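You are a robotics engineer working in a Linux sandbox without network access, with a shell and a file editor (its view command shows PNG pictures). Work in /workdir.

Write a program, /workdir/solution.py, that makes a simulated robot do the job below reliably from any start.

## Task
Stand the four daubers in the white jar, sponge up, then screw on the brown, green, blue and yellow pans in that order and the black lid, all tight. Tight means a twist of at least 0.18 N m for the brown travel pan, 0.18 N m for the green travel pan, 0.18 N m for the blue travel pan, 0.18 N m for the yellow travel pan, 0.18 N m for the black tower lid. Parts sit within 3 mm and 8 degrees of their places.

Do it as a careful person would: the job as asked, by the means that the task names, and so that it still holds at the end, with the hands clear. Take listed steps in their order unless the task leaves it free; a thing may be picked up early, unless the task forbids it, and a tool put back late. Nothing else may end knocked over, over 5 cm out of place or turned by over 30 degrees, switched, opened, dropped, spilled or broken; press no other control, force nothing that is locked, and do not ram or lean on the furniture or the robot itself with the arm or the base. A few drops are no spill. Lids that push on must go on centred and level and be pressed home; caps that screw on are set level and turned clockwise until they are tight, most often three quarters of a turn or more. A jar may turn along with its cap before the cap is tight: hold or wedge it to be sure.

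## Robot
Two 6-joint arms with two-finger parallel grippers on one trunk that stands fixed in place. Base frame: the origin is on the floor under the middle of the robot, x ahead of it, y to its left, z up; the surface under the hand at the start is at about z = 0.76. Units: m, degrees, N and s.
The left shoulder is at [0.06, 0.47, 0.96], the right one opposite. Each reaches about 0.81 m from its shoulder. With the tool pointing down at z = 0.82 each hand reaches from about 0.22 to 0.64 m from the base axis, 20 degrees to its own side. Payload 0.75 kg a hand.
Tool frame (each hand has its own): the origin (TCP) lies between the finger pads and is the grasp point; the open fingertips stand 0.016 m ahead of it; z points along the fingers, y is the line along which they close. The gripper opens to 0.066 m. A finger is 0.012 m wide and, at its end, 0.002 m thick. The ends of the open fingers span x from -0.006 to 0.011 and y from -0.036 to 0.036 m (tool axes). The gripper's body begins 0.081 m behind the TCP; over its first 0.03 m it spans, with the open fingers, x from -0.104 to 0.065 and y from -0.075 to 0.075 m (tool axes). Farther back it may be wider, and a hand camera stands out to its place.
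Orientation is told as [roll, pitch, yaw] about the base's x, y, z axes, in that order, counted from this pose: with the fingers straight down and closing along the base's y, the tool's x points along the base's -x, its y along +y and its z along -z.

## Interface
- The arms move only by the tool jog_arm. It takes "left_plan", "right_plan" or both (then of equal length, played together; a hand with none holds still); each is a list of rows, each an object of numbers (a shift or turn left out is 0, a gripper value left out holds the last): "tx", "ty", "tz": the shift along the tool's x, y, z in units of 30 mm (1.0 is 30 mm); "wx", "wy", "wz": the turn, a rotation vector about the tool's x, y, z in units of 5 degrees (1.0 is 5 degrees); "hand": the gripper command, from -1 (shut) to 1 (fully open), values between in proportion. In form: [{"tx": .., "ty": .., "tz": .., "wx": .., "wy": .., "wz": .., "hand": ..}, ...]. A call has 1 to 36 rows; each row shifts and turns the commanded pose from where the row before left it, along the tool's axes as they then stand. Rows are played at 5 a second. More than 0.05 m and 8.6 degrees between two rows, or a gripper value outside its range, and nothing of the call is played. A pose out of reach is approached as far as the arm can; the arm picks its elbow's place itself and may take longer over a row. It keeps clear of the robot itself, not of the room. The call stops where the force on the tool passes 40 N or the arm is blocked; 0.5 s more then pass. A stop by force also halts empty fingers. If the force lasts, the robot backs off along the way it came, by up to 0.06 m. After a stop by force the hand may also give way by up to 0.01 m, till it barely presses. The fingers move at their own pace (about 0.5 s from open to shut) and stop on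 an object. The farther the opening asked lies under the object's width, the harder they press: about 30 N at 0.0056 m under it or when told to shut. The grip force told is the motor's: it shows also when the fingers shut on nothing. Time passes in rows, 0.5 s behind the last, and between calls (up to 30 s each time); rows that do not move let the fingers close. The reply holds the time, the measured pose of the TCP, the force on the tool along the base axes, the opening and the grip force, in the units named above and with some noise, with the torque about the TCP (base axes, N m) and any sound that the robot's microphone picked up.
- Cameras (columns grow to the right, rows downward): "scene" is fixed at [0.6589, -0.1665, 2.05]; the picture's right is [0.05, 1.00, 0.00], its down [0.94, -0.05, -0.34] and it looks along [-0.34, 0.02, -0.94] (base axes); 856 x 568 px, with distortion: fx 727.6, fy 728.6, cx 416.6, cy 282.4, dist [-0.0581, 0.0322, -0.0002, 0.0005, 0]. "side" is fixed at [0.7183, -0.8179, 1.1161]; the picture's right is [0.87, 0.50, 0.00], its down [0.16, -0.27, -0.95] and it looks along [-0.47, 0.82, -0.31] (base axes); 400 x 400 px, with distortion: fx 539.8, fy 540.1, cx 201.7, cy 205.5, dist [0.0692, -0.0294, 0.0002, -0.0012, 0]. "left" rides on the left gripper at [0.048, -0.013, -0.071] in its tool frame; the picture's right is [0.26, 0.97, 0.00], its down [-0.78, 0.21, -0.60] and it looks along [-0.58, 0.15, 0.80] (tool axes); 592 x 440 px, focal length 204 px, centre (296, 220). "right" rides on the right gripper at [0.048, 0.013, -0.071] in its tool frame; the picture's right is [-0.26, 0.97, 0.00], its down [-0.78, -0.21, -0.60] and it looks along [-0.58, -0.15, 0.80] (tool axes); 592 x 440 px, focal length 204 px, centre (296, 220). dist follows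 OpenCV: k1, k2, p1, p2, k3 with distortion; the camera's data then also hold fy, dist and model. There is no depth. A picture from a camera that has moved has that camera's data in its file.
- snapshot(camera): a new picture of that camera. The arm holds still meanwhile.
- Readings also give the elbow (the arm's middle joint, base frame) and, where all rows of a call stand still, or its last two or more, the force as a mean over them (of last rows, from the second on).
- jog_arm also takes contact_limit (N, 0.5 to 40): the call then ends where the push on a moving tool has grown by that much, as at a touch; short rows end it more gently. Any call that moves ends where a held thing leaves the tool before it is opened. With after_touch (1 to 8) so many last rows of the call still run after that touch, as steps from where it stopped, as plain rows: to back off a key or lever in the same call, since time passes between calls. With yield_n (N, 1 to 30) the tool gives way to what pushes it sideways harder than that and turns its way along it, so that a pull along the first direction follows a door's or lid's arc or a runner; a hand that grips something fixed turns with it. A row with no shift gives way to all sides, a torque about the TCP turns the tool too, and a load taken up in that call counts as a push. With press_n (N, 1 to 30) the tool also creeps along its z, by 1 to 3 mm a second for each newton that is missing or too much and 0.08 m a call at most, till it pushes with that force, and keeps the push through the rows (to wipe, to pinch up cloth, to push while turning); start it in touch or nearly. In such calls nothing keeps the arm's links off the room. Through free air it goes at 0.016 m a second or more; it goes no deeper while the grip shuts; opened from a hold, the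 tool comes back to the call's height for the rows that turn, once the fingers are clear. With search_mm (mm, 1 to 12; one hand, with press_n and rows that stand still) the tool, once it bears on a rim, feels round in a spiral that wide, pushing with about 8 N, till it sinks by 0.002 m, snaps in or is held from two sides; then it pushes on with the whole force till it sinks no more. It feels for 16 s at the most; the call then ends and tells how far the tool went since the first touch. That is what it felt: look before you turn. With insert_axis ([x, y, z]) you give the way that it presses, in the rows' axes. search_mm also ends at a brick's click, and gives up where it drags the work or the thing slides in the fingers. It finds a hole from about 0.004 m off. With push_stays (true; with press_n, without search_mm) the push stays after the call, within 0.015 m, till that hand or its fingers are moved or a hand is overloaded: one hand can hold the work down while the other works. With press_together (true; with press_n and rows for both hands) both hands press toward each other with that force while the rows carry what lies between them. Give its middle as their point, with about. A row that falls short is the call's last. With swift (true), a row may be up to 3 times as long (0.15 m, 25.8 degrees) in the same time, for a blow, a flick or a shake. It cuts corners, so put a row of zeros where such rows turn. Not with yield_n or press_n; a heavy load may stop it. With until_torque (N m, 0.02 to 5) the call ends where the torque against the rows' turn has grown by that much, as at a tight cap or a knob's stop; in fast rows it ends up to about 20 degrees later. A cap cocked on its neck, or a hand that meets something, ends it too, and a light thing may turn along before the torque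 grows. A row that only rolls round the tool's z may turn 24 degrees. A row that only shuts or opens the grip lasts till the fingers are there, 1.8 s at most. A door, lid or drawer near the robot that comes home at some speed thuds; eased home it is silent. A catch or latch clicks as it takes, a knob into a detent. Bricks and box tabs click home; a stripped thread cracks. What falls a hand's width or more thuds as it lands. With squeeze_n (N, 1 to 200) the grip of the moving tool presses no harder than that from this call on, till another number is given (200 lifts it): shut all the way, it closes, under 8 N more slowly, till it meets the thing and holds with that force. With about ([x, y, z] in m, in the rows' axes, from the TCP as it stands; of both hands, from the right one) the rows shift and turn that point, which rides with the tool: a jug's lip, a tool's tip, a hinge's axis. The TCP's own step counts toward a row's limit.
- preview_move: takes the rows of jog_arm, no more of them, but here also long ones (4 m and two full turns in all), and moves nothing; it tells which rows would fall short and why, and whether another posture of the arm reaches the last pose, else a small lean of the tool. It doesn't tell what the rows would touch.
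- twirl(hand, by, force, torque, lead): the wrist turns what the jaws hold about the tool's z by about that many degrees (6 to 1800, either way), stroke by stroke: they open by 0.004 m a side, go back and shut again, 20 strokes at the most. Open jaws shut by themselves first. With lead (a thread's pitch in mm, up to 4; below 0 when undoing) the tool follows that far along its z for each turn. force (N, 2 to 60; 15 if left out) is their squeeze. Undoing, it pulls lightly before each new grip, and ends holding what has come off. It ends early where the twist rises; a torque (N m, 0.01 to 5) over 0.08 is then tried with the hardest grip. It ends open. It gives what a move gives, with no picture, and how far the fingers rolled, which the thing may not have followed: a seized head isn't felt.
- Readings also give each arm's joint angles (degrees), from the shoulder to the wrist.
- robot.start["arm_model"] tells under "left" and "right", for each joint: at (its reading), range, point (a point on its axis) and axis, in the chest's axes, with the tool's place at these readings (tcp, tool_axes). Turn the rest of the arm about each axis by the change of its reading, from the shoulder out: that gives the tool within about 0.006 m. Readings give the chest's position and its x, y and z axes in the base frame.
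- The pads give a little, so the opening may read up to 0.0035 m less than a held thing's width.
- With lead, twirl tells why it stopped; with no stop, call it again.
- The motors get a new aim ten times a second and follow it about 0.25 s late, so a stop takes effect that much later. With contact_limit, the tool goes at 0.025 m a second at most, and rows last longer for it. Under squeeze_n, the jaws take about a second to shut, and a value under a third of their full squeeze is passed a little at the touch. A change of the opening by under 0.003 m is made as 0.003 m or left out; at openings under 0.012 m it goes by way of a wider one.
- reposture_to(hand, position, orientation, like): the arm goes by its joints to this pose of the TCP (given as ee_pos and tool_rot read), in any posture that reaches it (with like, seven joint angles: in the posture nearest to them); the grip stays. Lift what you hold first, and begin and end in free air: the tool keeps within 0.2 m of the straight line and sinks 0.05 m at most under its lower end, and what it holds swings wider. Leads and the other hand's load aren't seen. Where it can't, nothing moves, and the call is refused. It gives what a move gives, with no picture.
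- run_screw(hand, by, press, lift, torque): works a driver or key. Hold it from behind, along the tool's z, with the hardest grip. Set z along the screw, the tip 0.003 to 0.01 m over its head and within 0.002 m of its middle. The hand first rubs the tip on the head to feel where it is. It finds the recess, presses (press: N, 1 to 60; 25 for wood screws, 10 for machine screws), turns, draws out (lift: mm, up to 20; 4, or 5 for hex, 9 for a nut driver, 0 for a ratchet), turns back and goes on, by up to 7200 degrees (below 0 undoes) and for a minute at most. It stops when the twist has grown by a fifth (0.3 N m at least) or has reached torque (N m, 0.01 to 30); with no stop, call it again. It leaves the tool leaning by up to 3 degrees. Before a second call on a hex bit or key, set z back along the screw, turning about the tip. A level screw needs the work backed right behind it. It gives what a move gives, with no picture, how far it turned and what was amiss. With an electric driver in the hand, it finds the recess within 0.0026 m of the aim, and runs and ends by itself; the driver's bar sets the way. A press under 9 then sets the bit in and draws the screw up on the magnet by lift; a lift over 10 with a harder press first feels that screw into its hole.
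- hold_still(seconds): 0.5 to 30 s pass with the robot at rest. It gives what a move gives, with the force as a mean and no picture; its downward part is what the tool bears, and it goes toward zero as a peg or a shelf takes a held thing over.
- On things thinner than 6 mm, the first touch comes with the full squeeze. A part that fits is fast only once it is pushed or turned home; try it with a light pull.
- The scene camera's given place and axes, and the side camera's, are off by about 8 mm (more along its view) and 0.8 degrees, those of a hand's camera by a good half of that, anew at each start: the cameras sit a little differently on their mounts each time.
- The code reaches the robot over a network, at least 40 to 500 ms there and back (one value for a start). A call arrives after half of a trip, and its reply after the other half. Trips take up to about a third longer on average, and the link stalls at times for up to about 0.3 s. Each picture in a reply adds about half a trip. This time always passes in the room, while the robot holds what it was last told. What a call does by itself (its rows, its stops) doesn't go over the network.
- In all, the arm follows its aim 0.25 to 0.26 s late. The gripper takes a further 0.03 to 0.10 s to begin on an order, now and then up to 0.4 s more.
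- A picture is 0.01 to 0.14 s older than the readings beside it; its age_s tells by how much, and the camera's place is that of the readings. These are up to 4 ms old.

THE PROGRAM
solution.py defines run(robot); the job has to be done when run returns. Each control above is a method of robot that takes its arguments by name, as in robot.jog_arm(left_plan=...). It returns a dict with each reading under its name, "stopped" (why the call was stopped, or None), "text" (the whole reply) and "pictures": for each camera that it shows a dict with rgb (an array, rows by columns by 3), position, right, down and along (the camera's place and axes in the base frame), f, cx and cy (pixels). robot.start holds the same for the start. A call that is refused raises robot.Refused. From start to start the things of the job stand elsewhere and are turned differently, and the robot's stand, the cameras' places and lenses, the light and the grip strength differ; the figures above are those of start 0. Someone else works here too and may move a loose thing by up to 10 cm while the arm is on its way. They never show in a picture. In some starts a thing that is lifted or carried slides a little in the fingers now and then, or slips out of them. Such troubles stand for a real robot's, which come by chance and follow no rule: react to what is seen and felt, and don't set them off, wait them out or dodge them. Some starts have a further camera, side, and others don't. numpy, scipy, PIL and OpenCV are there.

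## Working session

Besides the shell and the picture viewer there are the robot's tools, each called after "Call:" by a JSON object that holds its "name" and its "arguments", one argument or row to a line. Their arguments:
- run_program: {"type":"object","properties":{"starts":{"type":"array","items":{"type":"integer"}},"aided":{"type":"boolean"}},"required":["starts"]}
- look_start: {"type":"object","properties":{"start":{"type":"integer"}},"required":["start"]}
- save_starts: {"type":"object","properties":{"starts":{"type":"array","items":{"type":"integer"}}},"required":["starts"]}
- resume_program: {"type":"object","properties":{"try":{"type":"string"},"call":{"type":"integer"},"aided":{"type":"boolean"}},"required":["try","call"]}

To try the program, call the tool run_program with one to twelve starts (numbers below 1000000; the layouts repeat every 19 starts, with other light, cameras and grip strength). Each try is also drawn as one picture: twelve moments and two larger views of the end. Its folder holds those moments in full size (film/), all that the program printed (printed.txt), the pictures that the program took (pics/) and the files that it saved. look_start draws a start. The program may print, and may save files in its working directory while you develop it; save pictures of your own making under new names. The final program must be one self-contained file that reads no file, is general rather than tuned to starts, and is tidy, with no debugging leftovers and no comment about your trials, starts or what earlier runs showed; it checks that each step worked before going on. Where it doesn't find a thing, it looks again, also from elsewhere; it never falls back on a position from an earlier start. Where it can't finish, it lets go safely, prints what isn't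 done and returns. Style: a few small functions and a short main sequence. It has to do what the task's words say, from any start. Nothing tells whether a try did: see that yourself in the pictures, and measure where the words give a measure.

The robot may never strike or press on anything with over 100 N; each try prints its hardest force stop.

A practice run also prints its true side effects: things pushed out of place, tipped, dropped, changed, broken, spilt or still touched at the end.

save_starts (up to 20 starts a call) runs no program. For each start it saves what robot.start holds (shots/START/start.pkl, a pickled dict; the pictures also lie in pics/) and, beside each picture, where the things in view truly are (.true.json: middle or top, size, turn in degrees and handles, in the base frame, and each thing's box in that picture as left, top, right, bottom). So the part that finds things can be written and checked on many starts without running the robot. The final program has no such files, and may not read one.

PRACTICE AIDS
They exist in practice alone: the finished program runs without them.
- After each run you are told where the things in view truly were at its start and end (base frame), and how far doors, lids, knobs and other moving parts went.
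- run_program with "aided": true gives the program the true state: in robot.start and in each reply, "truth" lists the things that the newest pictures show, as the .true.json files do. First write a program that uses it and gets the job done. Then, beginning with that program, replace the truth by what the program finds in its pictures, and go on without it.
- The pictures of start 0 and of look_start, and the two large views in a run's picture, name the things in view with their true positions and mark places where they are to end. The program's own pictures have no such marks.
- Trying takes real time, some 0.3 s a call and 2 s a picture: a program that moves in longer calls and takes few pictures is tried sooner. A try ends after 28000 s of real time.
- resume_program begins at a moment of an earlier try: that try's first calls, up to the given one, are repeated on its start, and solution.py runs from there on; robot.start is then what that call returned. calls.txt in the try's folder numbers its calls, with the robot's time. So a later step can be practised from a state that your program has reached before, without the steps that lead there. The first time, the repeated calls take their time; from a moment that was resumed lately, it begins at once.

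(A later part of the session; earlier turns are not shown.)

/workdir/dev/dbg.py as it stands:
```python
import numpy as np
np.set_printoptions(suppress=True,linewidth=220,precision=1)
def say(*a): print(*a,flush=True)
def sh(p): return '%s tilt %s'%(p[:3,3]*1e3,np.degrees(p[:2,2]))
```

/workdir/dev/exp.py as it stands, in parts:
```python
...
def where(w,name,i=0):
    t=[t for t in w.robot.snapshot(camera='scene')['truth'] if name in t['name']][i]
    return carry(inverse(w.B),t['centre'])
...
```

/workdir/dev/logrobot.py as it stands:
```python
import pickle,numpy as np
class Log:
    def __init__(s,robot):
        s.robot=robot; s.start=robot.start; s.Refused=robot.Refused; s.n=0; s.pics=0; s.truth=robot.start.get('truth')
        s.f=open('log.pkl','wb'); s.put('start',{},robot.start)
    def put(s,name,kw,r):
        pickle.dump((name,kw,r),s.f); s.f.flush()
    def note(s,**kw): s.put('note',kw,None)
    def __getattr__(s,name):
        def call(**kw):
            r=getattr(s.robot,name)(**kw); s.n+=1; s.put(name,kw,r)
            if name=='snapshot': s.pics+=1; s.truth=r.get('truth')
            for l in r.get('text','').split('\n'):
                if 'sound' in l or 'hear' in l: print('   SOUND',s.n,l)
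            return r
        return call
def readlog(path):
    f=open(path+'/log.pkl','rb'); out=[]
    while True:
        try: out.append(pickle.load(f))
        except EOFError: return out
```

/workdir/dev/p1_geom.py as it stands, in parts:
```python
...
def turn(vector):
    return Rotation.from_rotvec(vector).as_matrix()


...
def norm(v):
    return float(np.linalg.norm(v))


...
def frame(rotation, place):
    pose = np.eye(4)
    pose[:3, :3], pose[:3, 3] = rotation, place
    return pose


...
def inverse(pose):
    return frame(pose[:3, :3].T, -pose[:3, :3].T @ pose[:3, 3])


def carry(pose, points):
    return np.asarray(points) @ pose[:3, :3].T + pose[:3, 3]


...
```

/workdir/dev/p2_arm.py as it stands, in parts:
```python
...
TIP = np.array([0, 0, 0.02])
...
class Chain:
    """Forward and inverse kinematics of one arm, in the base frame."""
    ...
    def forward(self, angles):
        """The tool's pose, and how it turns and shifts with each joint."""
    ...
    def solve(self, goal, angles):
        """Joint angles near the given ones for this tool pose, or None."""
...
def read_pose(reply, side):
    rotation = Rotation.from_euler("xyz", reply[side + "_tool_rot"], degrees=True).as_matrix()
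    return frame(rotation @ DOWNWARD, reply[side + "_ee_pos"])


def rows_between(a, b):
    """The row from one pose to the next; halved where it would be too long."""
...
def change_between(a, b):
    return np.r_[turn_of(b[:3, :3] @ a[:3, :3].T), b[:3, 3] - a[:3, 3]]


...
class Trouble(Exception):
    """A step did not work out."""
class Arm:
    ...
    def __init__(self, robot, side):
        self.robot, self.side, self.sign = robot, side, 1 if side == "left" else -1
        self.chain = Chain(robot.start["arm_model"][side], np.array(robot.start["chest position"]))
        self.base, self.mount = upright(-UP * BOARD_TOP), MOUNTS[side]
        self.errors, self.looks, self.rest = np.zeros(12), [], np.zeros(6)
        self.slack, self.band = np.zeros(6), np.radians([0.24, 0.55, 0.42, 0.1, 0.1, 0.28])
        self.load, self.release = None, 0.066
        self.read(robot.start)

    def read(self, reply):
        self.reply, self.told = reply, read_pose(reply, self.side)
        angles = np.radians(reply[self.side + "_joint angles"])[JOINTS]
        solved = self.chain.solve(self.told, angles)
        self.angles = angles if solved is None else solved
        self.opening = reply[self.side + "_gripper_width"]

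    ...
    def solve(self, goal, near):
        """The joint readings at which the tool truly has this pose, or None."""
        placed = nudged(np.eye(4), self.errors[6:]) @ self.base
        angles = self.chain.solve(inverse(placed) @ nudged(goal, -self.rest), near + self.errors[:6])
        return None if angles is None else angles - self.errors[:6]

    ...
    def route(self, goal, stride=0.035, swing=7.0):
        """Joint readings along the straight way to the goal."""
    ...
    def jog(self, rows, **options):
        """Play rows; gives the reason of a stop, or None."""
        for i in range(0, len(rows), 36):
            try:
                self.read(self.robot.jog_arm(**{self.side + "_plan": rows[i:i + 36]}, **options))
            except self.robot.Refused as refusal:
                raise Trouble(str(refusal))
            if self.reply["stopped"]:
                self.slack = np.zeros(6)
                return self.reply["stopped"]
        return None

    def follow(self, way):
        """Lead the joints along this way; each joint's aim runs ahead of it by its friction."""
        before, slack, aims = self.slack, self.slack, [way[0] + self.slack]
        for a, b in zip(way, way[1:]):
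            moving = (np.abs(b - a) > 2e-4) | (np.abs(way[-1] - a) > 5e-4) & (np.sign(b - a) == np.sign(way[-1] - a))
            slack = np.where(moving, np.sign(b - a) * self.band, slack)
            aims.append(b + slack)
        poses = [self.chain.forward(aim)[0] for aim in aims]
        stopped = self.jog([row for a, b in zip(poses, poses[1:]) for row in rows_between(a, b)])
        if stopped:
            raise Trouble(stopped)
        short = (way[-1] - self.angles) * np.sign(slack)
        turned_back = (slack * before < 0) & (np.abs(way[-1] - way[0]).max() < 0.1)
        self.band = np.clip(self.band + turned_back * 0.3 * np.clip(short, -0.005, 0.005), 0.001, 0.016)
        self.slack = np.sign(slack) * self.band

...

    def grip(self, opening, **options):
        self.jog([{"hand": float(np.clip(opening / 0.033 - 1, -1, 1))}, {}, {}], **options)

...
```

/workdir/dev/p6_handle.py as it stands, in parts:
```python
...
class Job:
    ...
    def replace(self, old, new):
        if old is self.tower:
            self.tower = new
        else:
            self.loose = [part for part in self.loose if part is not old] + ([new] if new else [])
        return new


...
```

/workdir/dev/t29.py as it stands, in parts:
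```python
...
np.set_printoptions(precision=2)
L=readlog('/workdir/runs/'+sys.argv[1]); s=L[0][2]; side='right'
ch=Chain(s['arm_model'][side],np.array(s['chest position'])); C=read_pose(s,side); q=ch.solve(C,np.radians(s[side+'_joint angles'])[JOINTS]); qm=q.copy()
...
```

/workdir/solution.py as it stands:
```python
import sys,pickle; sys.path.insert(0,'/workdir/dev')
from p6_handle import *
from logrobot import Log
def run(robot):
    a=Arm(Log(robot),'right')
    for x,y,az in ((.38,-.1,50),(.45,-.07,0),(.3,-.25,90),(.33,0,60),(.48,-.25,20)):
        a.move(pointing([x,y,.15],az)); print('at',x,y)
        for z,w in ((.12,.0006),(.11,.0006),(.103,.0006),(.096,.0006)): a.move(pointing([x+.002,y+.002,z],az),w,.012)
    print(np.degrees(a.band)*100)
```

```bash
cd /workdir/dev; cp p2_arm.py p2_arm_trim.bak; python3 - <<'E'
p='p2_arm.py'; s=open(p).read()
a=s.index('    def follow(self'); b=s.index('    def grip(self')
s=s[:a]+'''    def play(self, aims):
        poses = [self.chain.forward(aim)[0] for aim in aims]
        stopped = self.jog([row for a, b in zip(poses, poses[1:]) for row in rows_between(a, b)])
        if stopped:
            raise Trouble(stopped)

    def follow(self, way):
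        """Lead the joints along this way; each joint's aim runs ahead of it by its friction."""
        aims = [way[0] + self.slack]
        for a, b in zip(way, way[1:]):
            moving = (np.abs(b - a) > 2e-4) | (np.abs(way[-1] - a) > 5e-4) & (np.sign(b - a) == np.sign(way[-1] - a))
            self.slack = np.where(moving, np.sign(b - a) * FRICTION, self.slack)
            aims.append(b + self.slack)
        self.play(aims)

    def correct(self, goal):
        """Make a small step: each joint backs off and slides in again from the side it came from."""
        step, side = self.solve(goal, self.angles) - self.angles, np.where(self.slack < 0, -1, 1)
        back = np.minimum(step * side, 0) * side - side * (2 * FRICTION + 0.003)
        self.play([self.angles + back + share * (step - back) if share is not None else self.angles for share in (None, 0, 0, 0.6, 0.9, 1)])

    def miss(self, goal):
        """The way, in the tool's axes, from the fingertips to where the goal has them."""
        return carry(inverse(self.pose) @ goal, TIP) - TIP

    def move(self, goal, within=0.012, stride=0.035):
        """Go straight to the goal, and correct till the fingertips are that near (along the tool, or 1.3 mm)."""
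        trace = []  #dbg
        self.follow(self.route(goal, stride))
        for attempt in range(6):
            miss, bend = self.miss(goal), norm(change_between(self.pose, goal)[:3])
            trace.append(np.round(miss * 1000, 1))  #dbg
            if norm(miss[:2]) < within and abs(miss[2]) < max(within, 0.0013) and bend < max(0.02, 5 * within):
                break
            if norm(miss) < 0.005 and bend < 0.03:
                self.correct(goal)
            elif attempt < 2:
                self.follow(self.route(goal, stride))
            else:
                raise Trouble("the %s arm is held up" % self.side)
        if within < 0.003: say("   move", within * 1000, *trace, "%.1f" % np.degrees(bend))  #dbg

'''+s[b:]
s=s.replace("self.slack, self.band = np.zeros(6), np.radians([0.24, 0.55, 0.42, 0.1, 0.1, 0.28])","self.slack = np.zeros(6)")
s=s.replace("TIP = ","FRICTION = np.radians([0.25, 0.65, 0.42, 0.15, 0.15, 0.2])\nTIP = ")
open(p,'w').write(s)
E
sed -i '/a.band/d' ../solution.py
```

```text
(no output)
```

Call:
{"name": "run_program", "arguments": {
  "starts": [1],
  "aided": true
}}

```text
start 1: the program crashed; ended at 47 s after 24 calls; force stops 0; side effects: none; picture: runs/022_start1/film.png
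truly, at the start (base frame, m): white dauber jar middle [0.393, -0.112, 0.783], turned 97.0 degrees; dauber middle [0.454, -0.057, 0.78], turned 176.0 degrees; dauber middle [0.425, -0.22, 0.78], turned 116.0 degrees; dauber middle [0.329, 0.005, 0.78], turned -98.0 degrees; dauber middle [0.524, -0.056, 0.774], turned -7.0 degrees; brown travel pan middle [0.302, -0.242, 0.775], turned -2.0 degrees; green travel pan middle [0.355, 0.13, 0.775], turned -60.0 degrees; blue travel pan middle [0.485, -0.145, 0.775], turned 173.0 degrees; yellow travel pan middle [0.469, 0.013, 0.775], turned 14.0 degrees; black tower lid middle [0.421, -0.302, 0.773], turned 116.0 degrees; grey project board middle [0.386, -0.09, 0.763], turned -91.0 degrees
truly, at the end (base frame, m): white dauber jar middle [0.393, -0.112, 0.783], turned 97.0 degrees; dauber middle [0.454, -0.057, 0.78], turned 176.0 degrees; dauber middle [0.425, -0.22, 0.78], turned 116.0 degrees; dauber middle [0.329, 0.005, 0.78], turned -98.0 degrees; dauber middle [0.524, -0.056, 0.774], turned -7.0 degrees; brown travel pan middle [0.302, -0.242, 0.775], turned -2.0 degrees; green travel pan middle [0.355, 0.13, 0.775], turned -60.0 degrees; blue travel pan middle [0.485, -0.145, 0.775], turned 173.0 degrees; yellow travel pan middle [0.469, 0.013, 0.775], turned 14.0 degrees; black tower lid middle [0.421, -0.302, 0.773], turned 116.0 degrees; grey project board middle [0.386, -0.09, 0.763], turned -91.0 degrees; fine red paintbrush middle [0.624, -0.041, 0.768], turned -33.0 degrees; glass craft mat middle [0.74, -0.033, 0.762], turned -90.0 degrees; landscape card middle [0.748, -0.088, 0.767], turned -136.0 degrees; cloud stencil pack middle [0.722, -0.274, 0.764], turned -81.0 degrees; red rubber stamp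 strip middle [0.727, -0.294, 0.762], turned -99.0 degrees
at 0.38 -0.1
   move 0.6 [ 0.7  0.3 -0.1] [-0.5  0.5 -0.8] [ 0.  -1.3 -1. ] [-0.1  1.5 -1.1] [-1.5 -1.3  0.1] [1.6 0.9 2.3] 0.5
   move 0.6 [-0.2 -0.5  0.4] 0.2
   move 0.6 [-0.1  0.1 -0.8] 0.1
   move 0.6 [-1.9  0.9 -1. ] [ 0.9 -0.1 -0.1] [-0.1 -0.7 -0.9] [ 0.  -1.   0.7] [0.6 1.1 0.4] [-0.6  0.4 -0.1] 0.1
at 0.45 -0.07
Traceback (most recent call last):
  File "solution.py", line 8, in run
    for z,w in ((.12,.0006),(.11,.0006),(.103,.0006),(.096,.0006)): a.move(pointing([x+.002,y+.002,z],az),w,.012)
                                                                    ~~~~~~^^^^^^^^^^^^^^^^^^^^^^^^^^^^^^^^^^^^^^^
  File "/workdir/dev/p2_arm.py", line 238, in move
    raise Trouble("the %s arm is held up" % self.side)
p2_arm.Trouble: the right arm is held up
```

```bash
cd /workdir/dev; cat > t30.py <<'E'
from p6_handle import *; from logrobot import readlog
import sys
np.set_printoptions(precision=2)
L=readlog('/workdir/runs/'+sys.argv[1]); s=L[0][2]; side='right'
ch=Chain(s['arm_model'][side],np.array(s['chest position'])); C=read_pose(s,side); q=ch.solve(C,np.radians(s[side+'_joint angles'])[JOINTS]); qm=q.copy()
n=0
for name,kw,r in L[1:]:
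    if name=='note': continue
    n+=1
    if name!='jog_arm' or side+'_plan' not in kw: continue
    q0=q
    for row in kw[side+'_plan']:
        g=lambda k:row.get(k,0)
        C=C@frame(turn(np.radians(5)*np.array([g('wx'),g('wy'),g('wz')])),.03*np.array([g('tx'),g('ty'),g('tz')])); q=ch.solve(C,q)
    m=np.radians(r[side+'_joint angles'])[JOINTS]; d=change_between(read_pose(r,side),C)
    print(n,len(kw[side+'_plan']),'t',r['t'],'el %.0f'%np.degrees(m[2]),'cmd',np.degrees(q-q0),'lag',np.degrees(q-m),np.degrees(d[:3]),d[3:]*1e3); qm=m
print(r['text'])
E
python3 t30.py 022_start1 | sed 's/  */ /g'
```

```text
1 11 t 2.9 el 75 cmd [-10.89 21.63 -0.24 -0.2 -22.46 -60.74] lag [-0.31 0.35 -0.35 -0.25 -0.28 -0.1 ] [ 0.09 -0.39 -0.11] [ 4.03 -0.3 -1.04]
2 5 t 4.8 el 77 cmd [-0.06 2.04 2.86 -0.1 -4.46 0.47] lag [-0.27 0.29 0.61 -0.25 -0.24 0.37] [-0.62 0.23 -0.5 ] [ 0.6 -3.92 -5.13]
3 5 t 6.7 el 77 cmd [ 0.03 -0.06 0.08 -0. 0.08 0.03] lag [-0.14 0.14 0.69 -0.35 -0.36 0.4 ] [-0.53 0.02 -0.4 ] [ 0.5 -3.21 -4.32]
4 5 t 8.7 el 77 cmd [ 0.1 -0.1 0.01 -0.1 -0.11 0.04] lag [-0.33 0.04 0.6 -0.35 -0.27 0.54] [-0.46 -0.04 -0.7 ] [ 1.5 -4.11 -3.33]
5 5 t 10.6 el 77 cmd [-0.16 -0.14 0.04 0. -0. 0.14] lag [-0.19 -0.11 0.64 -0.25 -0.38 0.38] [-0.32 -0.03 -0.4 ] [ 0.39 -3.11 -2.22]
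6 5 t 12.5 el 78 cmd [ 0.13 -0.13 0.01 0.11 0.03 -0.2 ] lag [-0.26 0.06 0.35 -0.35 -0.25 0.48] [-0.3 -0.17 -0.7 ] [ 2.3 -2.8 -2.32]
7 5 t 14.3 el 77 cmd [-0.11 0.22 -0.36 -0.1 0.04 0.23] lag [-0.16 0.28 0.49 -0.45 -0.21 0.5 ] [-0.67 0.01 -0.5 ] [ 0.6 -3.32 -4.62]
8 5 t 16.2 el 77 cmd [ 0.15 0.14 0.23 -0.11 0.03 -0.01] lag [-0.21 0.02 0.92 -0.16 -0.47 0.4 ] [-0.48 0.24 -0.5 ] [-0.2 -4.33 -4.91]
9 3 t 17.7 el 78 cmd [-0.13 0.48 1.26 0.62 -1.74 -0.63] lag [-0.24 0.29 0.68 0.06 -0.21 0.06] [-0.51 0.51 -0.3 ] [-0.53 -3.86 -5.29]
10 3 t 19.3 el 79 cmd [-0.01 0.72 0.25 -0.41 -0.77 0.53] lag [-0.15 0.21 0.43 -0.45 0.02 0.59] [-0.84 0.28 -0.59] [ 0.15 -4.38 -4.47]
11 3 t 20.8 el 79 cmd [ 0.55 0.57 0.28 -0.11 -0.74 0.1 ] lag [ 0.3 -0.02 0.71 -0.16 -0.63 0.39] [-0.17 -0.02 -0.09] [-2.7 0.15 -3.47]
12 5 t 22.6 el 79 cmd [ 0.02 -0.23 0.2 0.22 -0.67 -0.07] lag [ 0.32 0.05 0.71 -0.24 -0.39 0.52] [-0.39 0.04 -0.09] [-3.2 -0.55 -3.38]
13 5 t 24.5 el 79 cmd [ 0.03 -0.04 0.05 -0.11 0.19 0.08] lag [ 0.25 -0.09 0.66 -0.25 -0.4 0.2 ] [-0.32 -0.03 0.11] [-2.6 -0.95 -2.47]
14 5 t 26.3 el 79 cmd [-0.08 -0.12 0.02 0. -0.01 -0.28] lag [ 0.17 -0.01 0.78 -0.35 -0.41 0.11] [-0.46 -0.04 0.11] [-1.9 -1.54 -3.17]
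15 5 t 28.3 el 79 cmd [-0.07 0.12 -0.07 -0.11 0.05 -0.02] lag [ 0.3 0.11 0.62 -0.36 -0.26 0.39] [-0.61 0.09 0.11] [-3.1 -1.25 -3.57]
16 5 t 30.1 el 79 cmd [ 0.13 0.06 -0.02 -0. 0.16 0.13] lag [ 0.33 0.07 0.6 -0.36 -0.3 0.42] [-0.53 0.02 0.11] [-3. -0.55 -3.47]
17 5 t 32.1 el 78 cmd [ 0.04 0.04 -0.09 0. -0.05 0.04] lag [ 0.48 0.01 1.21 -0.36 -0.45 0.66] [-0.76 0.22 0.01] [-5.3 -2.05 -5.57]
18 10 t 35.0 el 46 cmd [ -3.85 12.53 -33.72 0.06 20.93 46.68] lag [-0.37 -0.17 0.09 -0.1 -0.23 0.54] [ 0.15 -0.22 -0.85] [ 2.89 -1.91 1.26]
19 5 t 36.9 el 47 cmd [-0.24 1.9 2.46 0.58 -4.25 0.04] lag [-0.21 -0.47 1.45 -0.42 -0.88 0.18] [-0.33 -0.23 -0.26] [ 1. -3.75 -2.72]
20 5 t 38.7 el 48 cmd [ 0.13 -0.36 0.59 -0.64 -0.43 -0.4 ] lag [-0.18 -0.73 1.25 -0.27 -0.71 0.17] [-0.03 -0.23 -0.36] [ 0.39 -2.95 0.49]
21 5 t 40.6 el 47 cmd [ 0.03 -0.29 -0.06 0.21 0.14 0.1 ] lag [-0.26 -1.02 1.58 -0.16 -0.47 0.18] [-0.13 -0.03 -0.36] [-0.42 -4.15 1.49]
22 5 t 42.4 el 48 cmd [-0.05 -0.24 0.26 0.07 0.19 -0.06] lag [-0.31 -0.96 1.44 -0.28 -0.68 0.02] [-0.03 -0.33 -0.36] [ 1.67 -4.74 2.29]
23 5 t 44.5 el 49 cmd [-0.14 -0.01 -0.13 -0.15 -0.14 -0.13] lag [-0.26 -0.37 0.41 -0.23 -0.41 0.29] [ 0.17 -0.43 -0.56] [ 2.97 -2.05 2. ]
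24 5 t 46.5 el 47 cmd [ 0.07 0.66 -1.18 0.07 0.31 0.26] lag [-0.18 -0.32 1.23 -0.06 -0.6 0.25] [-0.23 0.18 -0.46] [-0.1 -3.26 -3.18]
t: 46.5
left_ee_pos: [0.2703, 0.1047, 1.06]
left_tool_rot: [1.1, 0.6, -0.1]
left_contact_force: [0.2, 0.6, -0.1]
left_moment: [0.06, 0.04, -0.01]
left_gripper_width: 0.066
left_gripper_force: 0.0
left_joint angles: [60.1, 13.2, 0.0, 72.7, 0.0, 95.3, 59.9]
left_elbow: [0.1228, 0.36, 1.238]
right_ee_pos: [0.4551, -0.0668, 0.8912]
right_tool_rot: [0.4, -0.6, -0.1]
right_contact_force: [-0.7, -0.4, 1.0]
right_moment: [-0.06, 0.01, 0.07]
right_gripper_width: 0.066
right_gripper_force: 0.1
right_joint angles: [45.6, 48.1, 0.0, 46.7, -0.1, 84.5, 45.7]
right_elbow: [0.2441, -0.2819, 1.1159]
right joints allow a turn about the tool's z of: [130.0, -220.0]
chest position: [0.0, -0.0, 0.9601]
chest axes: [[1.0, 0.0, 0.0], [0.0, 1.0, 0.0], [0.0, 0.0, 1.0]]
```

```bash
cd /workdir/dev; wc -l p*.py; cat p1_geom.py
```

```text
  304 p1_geom.py
  288 p2_arm.py
  129 p3_parts.py
  102 p4_find.py
  119 p5_plan.py
  270 p6_handle.py
 1212 total
import cv2
import numpy as np
from scipy.optimize import least_squares
from scipy.spatial.transform import Rotation
from dbg import *  #dbg

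# ---------------------------------------------------------------- geometry
# All places are kept in the board's frame: origin in the middle of its top face, axes near the base's.

UP = np.array([0.0, 0.0, 1.0])
DOWNWARD = np.diag([-1.0, 1.0, -1.0])
BOARD_TOP, BOARD_THICK, BOARD_HALF = 0.766, 0.006, np.array([0.11, 0.26])
PITCH, GRID_FIRST, GRID_LAST = 0.02, np.array([-0.095, -0.25]), np.array([0.105, 0.25])


def turn(vector):
    return Rotation.from_rotvec(vector).as_matrix()


def turn_of(matrix):
    return Rotation.from_matrix(matrix).as_rotvec()


def yaw(degrees):
    return turn(UP * np.radians(degrees))


def norm(v):
    return float(np.linalg.norm(v))


def unit(v):
    return v / np.linalg.norm(v, axis=-1, keepdims=True)


def frame(rotation, place):
    pose = np.eye(4)
    pose[:3, :3], pose[:3, 3] = rotation, place
    return pose


def upright(place):
    return frame(np.eye(3), place)


def inverse(pose):
    return frame(pose[:3, :3].T, -pose[:3, :3].T @ pose[:3, 3])


def carry(pose, points):
    return np.asarray(points) @ pose[:3, :3].T + pose[:3, 3]


def nudged(pose, change):
    """The pose turned about its own origin by change[:3] and shifted by change[3:]."""
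    return frame(turn(change[:3]) @ pose[:3, :3], pose[:3, 3] + change[3:])


def gauss_newton(residual, start, steps=3, delta=1e-5):
    x = np.array(start, float)
    for _ in range(steps):
        r = residual(x)
        jacobian = np.stack([(residual(x + delta * e) - r) / delta for e in np.eye(len(x))], 1)
        x -= np.linalg.lstsq(jacobian, r, rcond=None)[0]
    return x, jacobian


class View:
    """A picture, freed of distortion, with the pose of its camera."""

    def __init__(self, picture):
        self.f, self.centre = picture["f"], np.array([picture["cx"], picture["cy"]]) - 0.5
        rgb = np.asarray(picture["rgb"])
        if picture.get("dist") is not None:
            lens = np.array([[self.f, 0, self.centre[0]], [0, picture["fy"], self.centre[1]], [0, 0, 1]])
            plain = lens.copy()
            plain[1, 1] = self.f
            maps = cv2.initUndistortRectifyMap(lens, np.array(picture["dist"], float), None, plain,
                                               rgb.shape[1::-1], cv2.CV_32F)
            rgb = cv2.remap(rgb, *maps, cv2.INTER_CUBIC, borderMode=cv2.BORDER_REPLICATE)
        self.rgb = rgb.astype(np.float32)
        axes = np.stack([picture[k] for k in ("right", "down", "along")], 1)
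        self.told = frame(Rotation.from_matrix(axes).as_matrix(), picture["position"])
        self.pose = self.told
        self.free = np.ones(rgb.shape[:2], bool)

    def project(self, points):
        p = carry(inverse(self.pose), points)
        return p[..., :2] / np.maximum(p[..., 2:], 1e-3) * self.f + self.centre

    def rays(self, pixels):
        p = (np.asarray(pixels, float) - self.centre) / self.f
        return np.concatenate([p, np.ones_like(p[..., :1])], -1)

    def on_plane(self, pixels, height):
        rays = self.rays(pixels) @ self.pose[:3, :3].T
        return self.pose[:3, 3] + rays * (height - self.pose[2, 3]) / np.minimum(rays[..., 2:], -1e-6)

    def sample(self, pixels, image=None):
        image = self.rgb if image is None else image
        flat = np.asarray(pixels, np.float32).reshape(-1, 2)
        padded = np.pad(flat, ((0, 256 - len(flat) % 256), (0, 0))).reshape(-1, 256, 2)
        values = cv2.remap(image, padded, None, cv2.INTER_LINEAR, borderMode=cv2.BORDER_REPLICATE)
        return values.reshape((-1,) + image.shape[2:])[:len(flat)].reshape(pixels.shape[:-1] + image.shape[2:])

    def shows(self, pixels):
        """Whether these pixels are in the picture and not behind a finger."""
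        p = np.round(pixels).astype(int)
        rows, columns = self.free.shape
        inside = (p[..., 0] > 2) & (p[..., 0] < columns - 3) & (p[..., 1] > 2) & (p[..., 1] < rows - 3)
        return inside & self.free[np.clip(p[..., 1], 0, rows - 1), np.clip(p[..., 0], 0, columns - 1)]


# ---------------------------------------------------------------- the board's grid tells where a camera is

def ridge_points(view):
    """Pixels on thin bright lines, and the direction of the line at each."""
    grey = np.log(cv2.GaussianBlur(view.rgb.mean(2), (0, 0), 1.2) + 12)
    gx, gy, xx, xy, yy = (cv2.Sobel(grey, cv2.CV_32F, i, j) / (8 if i + j == 1 else 4)
                          for i, j in ((1, 0), (0, 1), (2, 0), (1, 1), (0, 2)))
    gap = np.hypot((xx - yy) / 2, xy)
    bend = (xx + yy) / 2 - gap
    angle = 0.5 * np.arctan2(2 * xy, xx - yy)
    nx, ny = -np.sin(angle), np.cos(angle)
    shift = -(gx * nx + gy * ny) / np.minimum(bend, -1e-6)
    keep = (bend < -0.005) & (gap > -0.25 * bend) & (np.abs(shift) < 0.55) & view.free
    rows, columns = np.nonzero(keep)
    normal = np.stack([nx[keep], ny[keep]], 1)
    pixels = np.stack([columns, rows], 1) + normal * shift[keep][:, None]
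    one, other = view.sample(pixels[None] + np.array([3, -3])[:, None, None] * normal, grey)
    even = np.abs(one - other) < 1.2 * (grey[keep] - (one + other) / 2)
    even &= view.shows(pixels) & (grey[keep] > np.log(45))
    return pixels[even], (normal[:, ::-1] * [1, -1])[even]


def line_misses(view, pose, rays, family, lines):
    """Distance in pixels from each ray to its grid line (family 0: x is constant, 1: y is)."""
    normals = np.zeros_like(rays)
    normals[np.arange(len(rays)), family] = pose[2, 3]
    normals[:, 2] = lines - pose[:3, 3][family]
    normals = normals @ pose[:3, :3]
    return view.f * (normals * rays).sum(1) / np.hypot(normals[:, 0], normals[:, 1])


def square_up(view, pixels, along, rough):
    """Each point's family of lines, or -1. A rough pose is first turned till the lines run along the axes."""
    rays, start, change = view.rays(pixels), view.pose, np.zeros(3)

    def skews(x):
        axes = (turn(x) @ start[:3, :3])[[1, 0]]
        towards = unit(axes[:, None, :2] - rays[:, :2] * axes[:, None, 2:])
        return towards[..., 0] * along[:, 1] - towards[..., 1] * along[:, 0]

    for width in (0.15, 0.1, 0.07, 0.05) if rough else ():
        off = np.abs(skews(change))
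        family, index = off.argmin(0), np.arange(len(pixels))
        weight = 1 / (1 + (off.min(0) / width) ** 2) / np.sqrt(len(pixels))
        change, _ = gauss_newton(lambda x: np.r_[weight * skews(x)[family, index], 0.02 * x], change, 2)
    view.pose = nudged(start, np.r_[change, 0, 0, 0])
    off = np.abs(skews(change))
    return np.where(off.min(0) < 0.2, off.argmin(0), -1)


def match_pitch(view, pixels, family):
    """Raise or lower and shift the view's pose till the lines fall on the grid."""
    spots = view.on_plane(pixels, 0)[:, :2]
    values, middle = spots[np.arange(len(spots)), family], np.median(spots, 0)
    weight = np.exp(-((spots - middle) ** 2).sum(1) / (2 * 0.08 ** 2))
    height = view.pose[2, 3]
    scales = 1 + np.linspace(-1, 1, 81) * min(0.3, 0.03 / height)
    waves = weight * np.exp(2j * np.pi / PITCH * scales[:, None] * (values - middle[family]))
    sums = np.stack([waves[:, family == k].sum(1) for k in (0, 1)], 1)
    best = np.argmax(np.abs(sums).sum(1))
    place = view.pose[:3, 3]
    scaled = middle + scales[best] * (place[:2] - middle)
    scaled += GRID_FIRST - middle - np.angle(sums[best]) * PITCH / (2 * np.pi)
    scaled -= np.round((scaled - place[:2]) / PITCH) * PITCH
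    view.pose = frame(view.pose[:3, :3], np.r_[scaled, height * scales[best]])


def fit_lines(view, pixels, family):
    """Fit the pose to the nearest grid lines; gives the points that lie on one and the pose's spread."""
    rays, index = view.rays(pixels), np.arange(len(pixels))
    for width, radius in ((2.5, 0.06), (2.0, 0.09), (1.5, 0.14), (1.0, 0.3), (0.7, 1.0), (0.6, 1.0)):
        spots = view.on_plane(pixels, 0)[:, :2]
        first, start = GRID_FIRST[family], view.pose
        lines = first + np.round((spots[index, family] - first) / PITCH) * PITCH
        miss = line_misses(view, start, rays, family, lines)
        weight = np.exp(-((spots - np.median(spots, 0)) ** 2).sum(1) / (2 * radius ** 2)) / (1 + (miss / width) ** 2)
        change, jacobian = gauss_newton(lambda x: np.r_[
            weight * line_misses(view, nudged(start, x), rays, family, lines), x * [30, 30, 30, 200, 200, 200]],
            np.zeros(6), 2)
        view.pose = nudged(start, change)
    return np.abs(miss) < 0.7, np.sqrt(np.diag(np.linalg.inv(jacobian.T @ jacobian)))


def fit_grid(view, margin):
    """Correct view.pose by the grid, up to whole squares; tells whether enough of the grid was seen."""
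    start = view.pose
    pixels, along = ridge_points(view)
    spots = view.on_plane(pixels, 0)
    square = view.f * PITCH * start[2, 3] / ((spots - start[:3, 3]) ** 2).sum(1)
    keep = (np.abs(spots[:, :2]) < BOARD_HALF + margin).all(1) & (square > 6)
    pixels, along = pixels[keep], along[keep]
    for rough in ((False, True) if margin < 0.01 else (True,)):
        view.pose = start
        if len(pixels) < 150:
            break
        family = square_up(view, pixels, along, rough)
        if min((family == 0).sum(), (family == 1).sum()) < 50:
            continue
        if rough:
            match_pitch(view, pixels[family >= 0], family[family >= 0])
        on_line, spread = fit_lines(view, pixels[family >= 0], family[family >= 0])
        drift = np.median(view.on_plane(pixels, 0) - spots[keep], 0)[:2]
        view.pose[:2, 3] -= np.round(drift / PITCH) * PITCH
        counts = np.bincount(family[family >= 0][on_line], minlength=2)
        view.stats = (rough, counts, on_line.mean(), np.degrees(spread[:3].max()), 1000 * spread[3:].max())  #dbg
        if on_line.mean() > 0.5 and counts.min() > 40 and spread[:3].max() < 0.008 and spread[3:].max() < 0.004:
            return True
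    view.pose = start
    return False


def board_outline():
    """Points along the board's edge and the outward direction at each."""
    places, normals = [], []
    for axis, count in ((0, 40), (1, 24)):
        for sign in (-1, 1):
            spots = np.zeros((count, 3))
            spots[:, axis] = sign * BOARD_HALF[axis]
            spots[:, 1 - axis] = np.linspace(-0.97, 0.97, count) * BOARD_HALF[1 - axis]
            places.append(spots)
            normals.append(np.tile(np.eye(3)[axis] * sign, (count, 1)))
    return np.vstack(places), np.vstack(normals)


def outline_score(view, shifts, degrees=0.0):
    """How much brighter it is inside the board's outline than outside, for each shift of that outline."""
    places, normals = np.array(board_outline()) @ yaw(degrees).T
    places = places + np.c_[shifts, np.zeros(len(shifts))][:, None]
    inner, outer = (view.project(places + sign * 0.0045 * normals) for sign in (-1, 1))
    image = np.log(cv2.GaussianBlur(view.rgb[..., 0], (0, 0), 1.0) + 10)
    rise = np.clip(view.sample(inner, image) - view.sample(outer, image), -0.2, 0.5)
    return (rise * (view.shows(inner) & view.shows(outer))).mean(1)


def lattice(xs, ys):
    return np.stack(np.meshgrid(xs, ys, indexing="ij"), -1).reshape(-1, 2)


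def fit_board(view):
    """Correct a rough view.pose by the grid and by the board's outline; tells whether that worked."""
    if not fit_grid(view, 0.03):
        return False
    shifts = lattice(np.arange(-3, 4), np.arange(-3, 4)) * PITCH
    scores = outline_score(view, shifts)
    view.pose[:2, 3] -= shifts[scores.argmax()]
    best, second = np.sort(scores)[:-3:-1]
    view.margin = (best, second)  #dbg
    return best - second > 0.015 and fit_grid(view, 0.005)


def find_board(view):
    """The board's pose in the base frame, from a view of the whole table; None if it isn't seen."""
    view.pose = nudged(view.told, np.r_[0, 0, 0, 0, 0, -BOARD_TOP])
    shifts = lattice(np.arange(0.2, 0.6, 0.006), np.arange(-0.35, 0.35, 0.006))
    scores = {degrees: outline_score(view, shifts, degrees) for degrees in np.arange(-14, 15, 2)}
    degrees = max(scores, key=lambda d: scores[d].max())
    board = frame(yaw(degrees), np.r_[shifts[scores[degrees].argmax()], BOARD_TOP])
    view.pose = inverse(board) @ view.told
    view.margin = scores[degrees].max()  #dbg
    if scores[degrees].max() < 0.12:
        return None
    fit_outline(view)
    return board


def find_edges(view, image, pixels, normals, reach):
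    """The steepest rise of the image near each pixel along its normal, and how steep that is."""
    offsets = np.arange(-reach - 1.5, reach + 1.6, 0.5)
    values = view.sample(pixels[:, None] + offsets[:, None] * normals[:, None], image)
    slope = np.maximum(2 * np.gradient(values, axis=1), 1e-3)
    peak = offsets[(slope * np.exp(-(offsets / (1.2 * reach)) ** 2) * (np.abs(offsets) <= reach)).argmax(1)]
    weight = slope ** 3 * (np.abs(offsets - peak[:, None]) <= 1.5)
    return pixels + (weight @ offsets / weight.sum(1))[:, None] * normals, slope[offsets == peak[:, None]]


def fit_outline(view):
    """Correct a far camera's pose by the board's edges."""
    (places, outward), start, change = board_outline(), view.pose, np.zeros(6)
    image = cv2.GaussianBlur(view.rgb[..., 0], (0, 0), 1.2)
    normals = unit(view.project(places - 0.001 * outward) - view.project(places))

    def seen(x):
        view.pose = nudged(start, x)
        return view.project(places)

    for reach in (14, 10, 6, 3):
        found, slope = find_edges(view, image, seen(change), normals, reach)
        for width in (reach / 2, reach / 4, reach / 8):
            weight = np.minimum(1, slope / 5) / np.sqrt(1 + (((seen(change) - found) * normals).sum(1) / width) ** 2)
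            change, _ = gauss_newton(lambda x: np.r_[weight * ((seen(x) - found) * normals).sum(1), x / 0.01], change, 1)
    seen(change)
```

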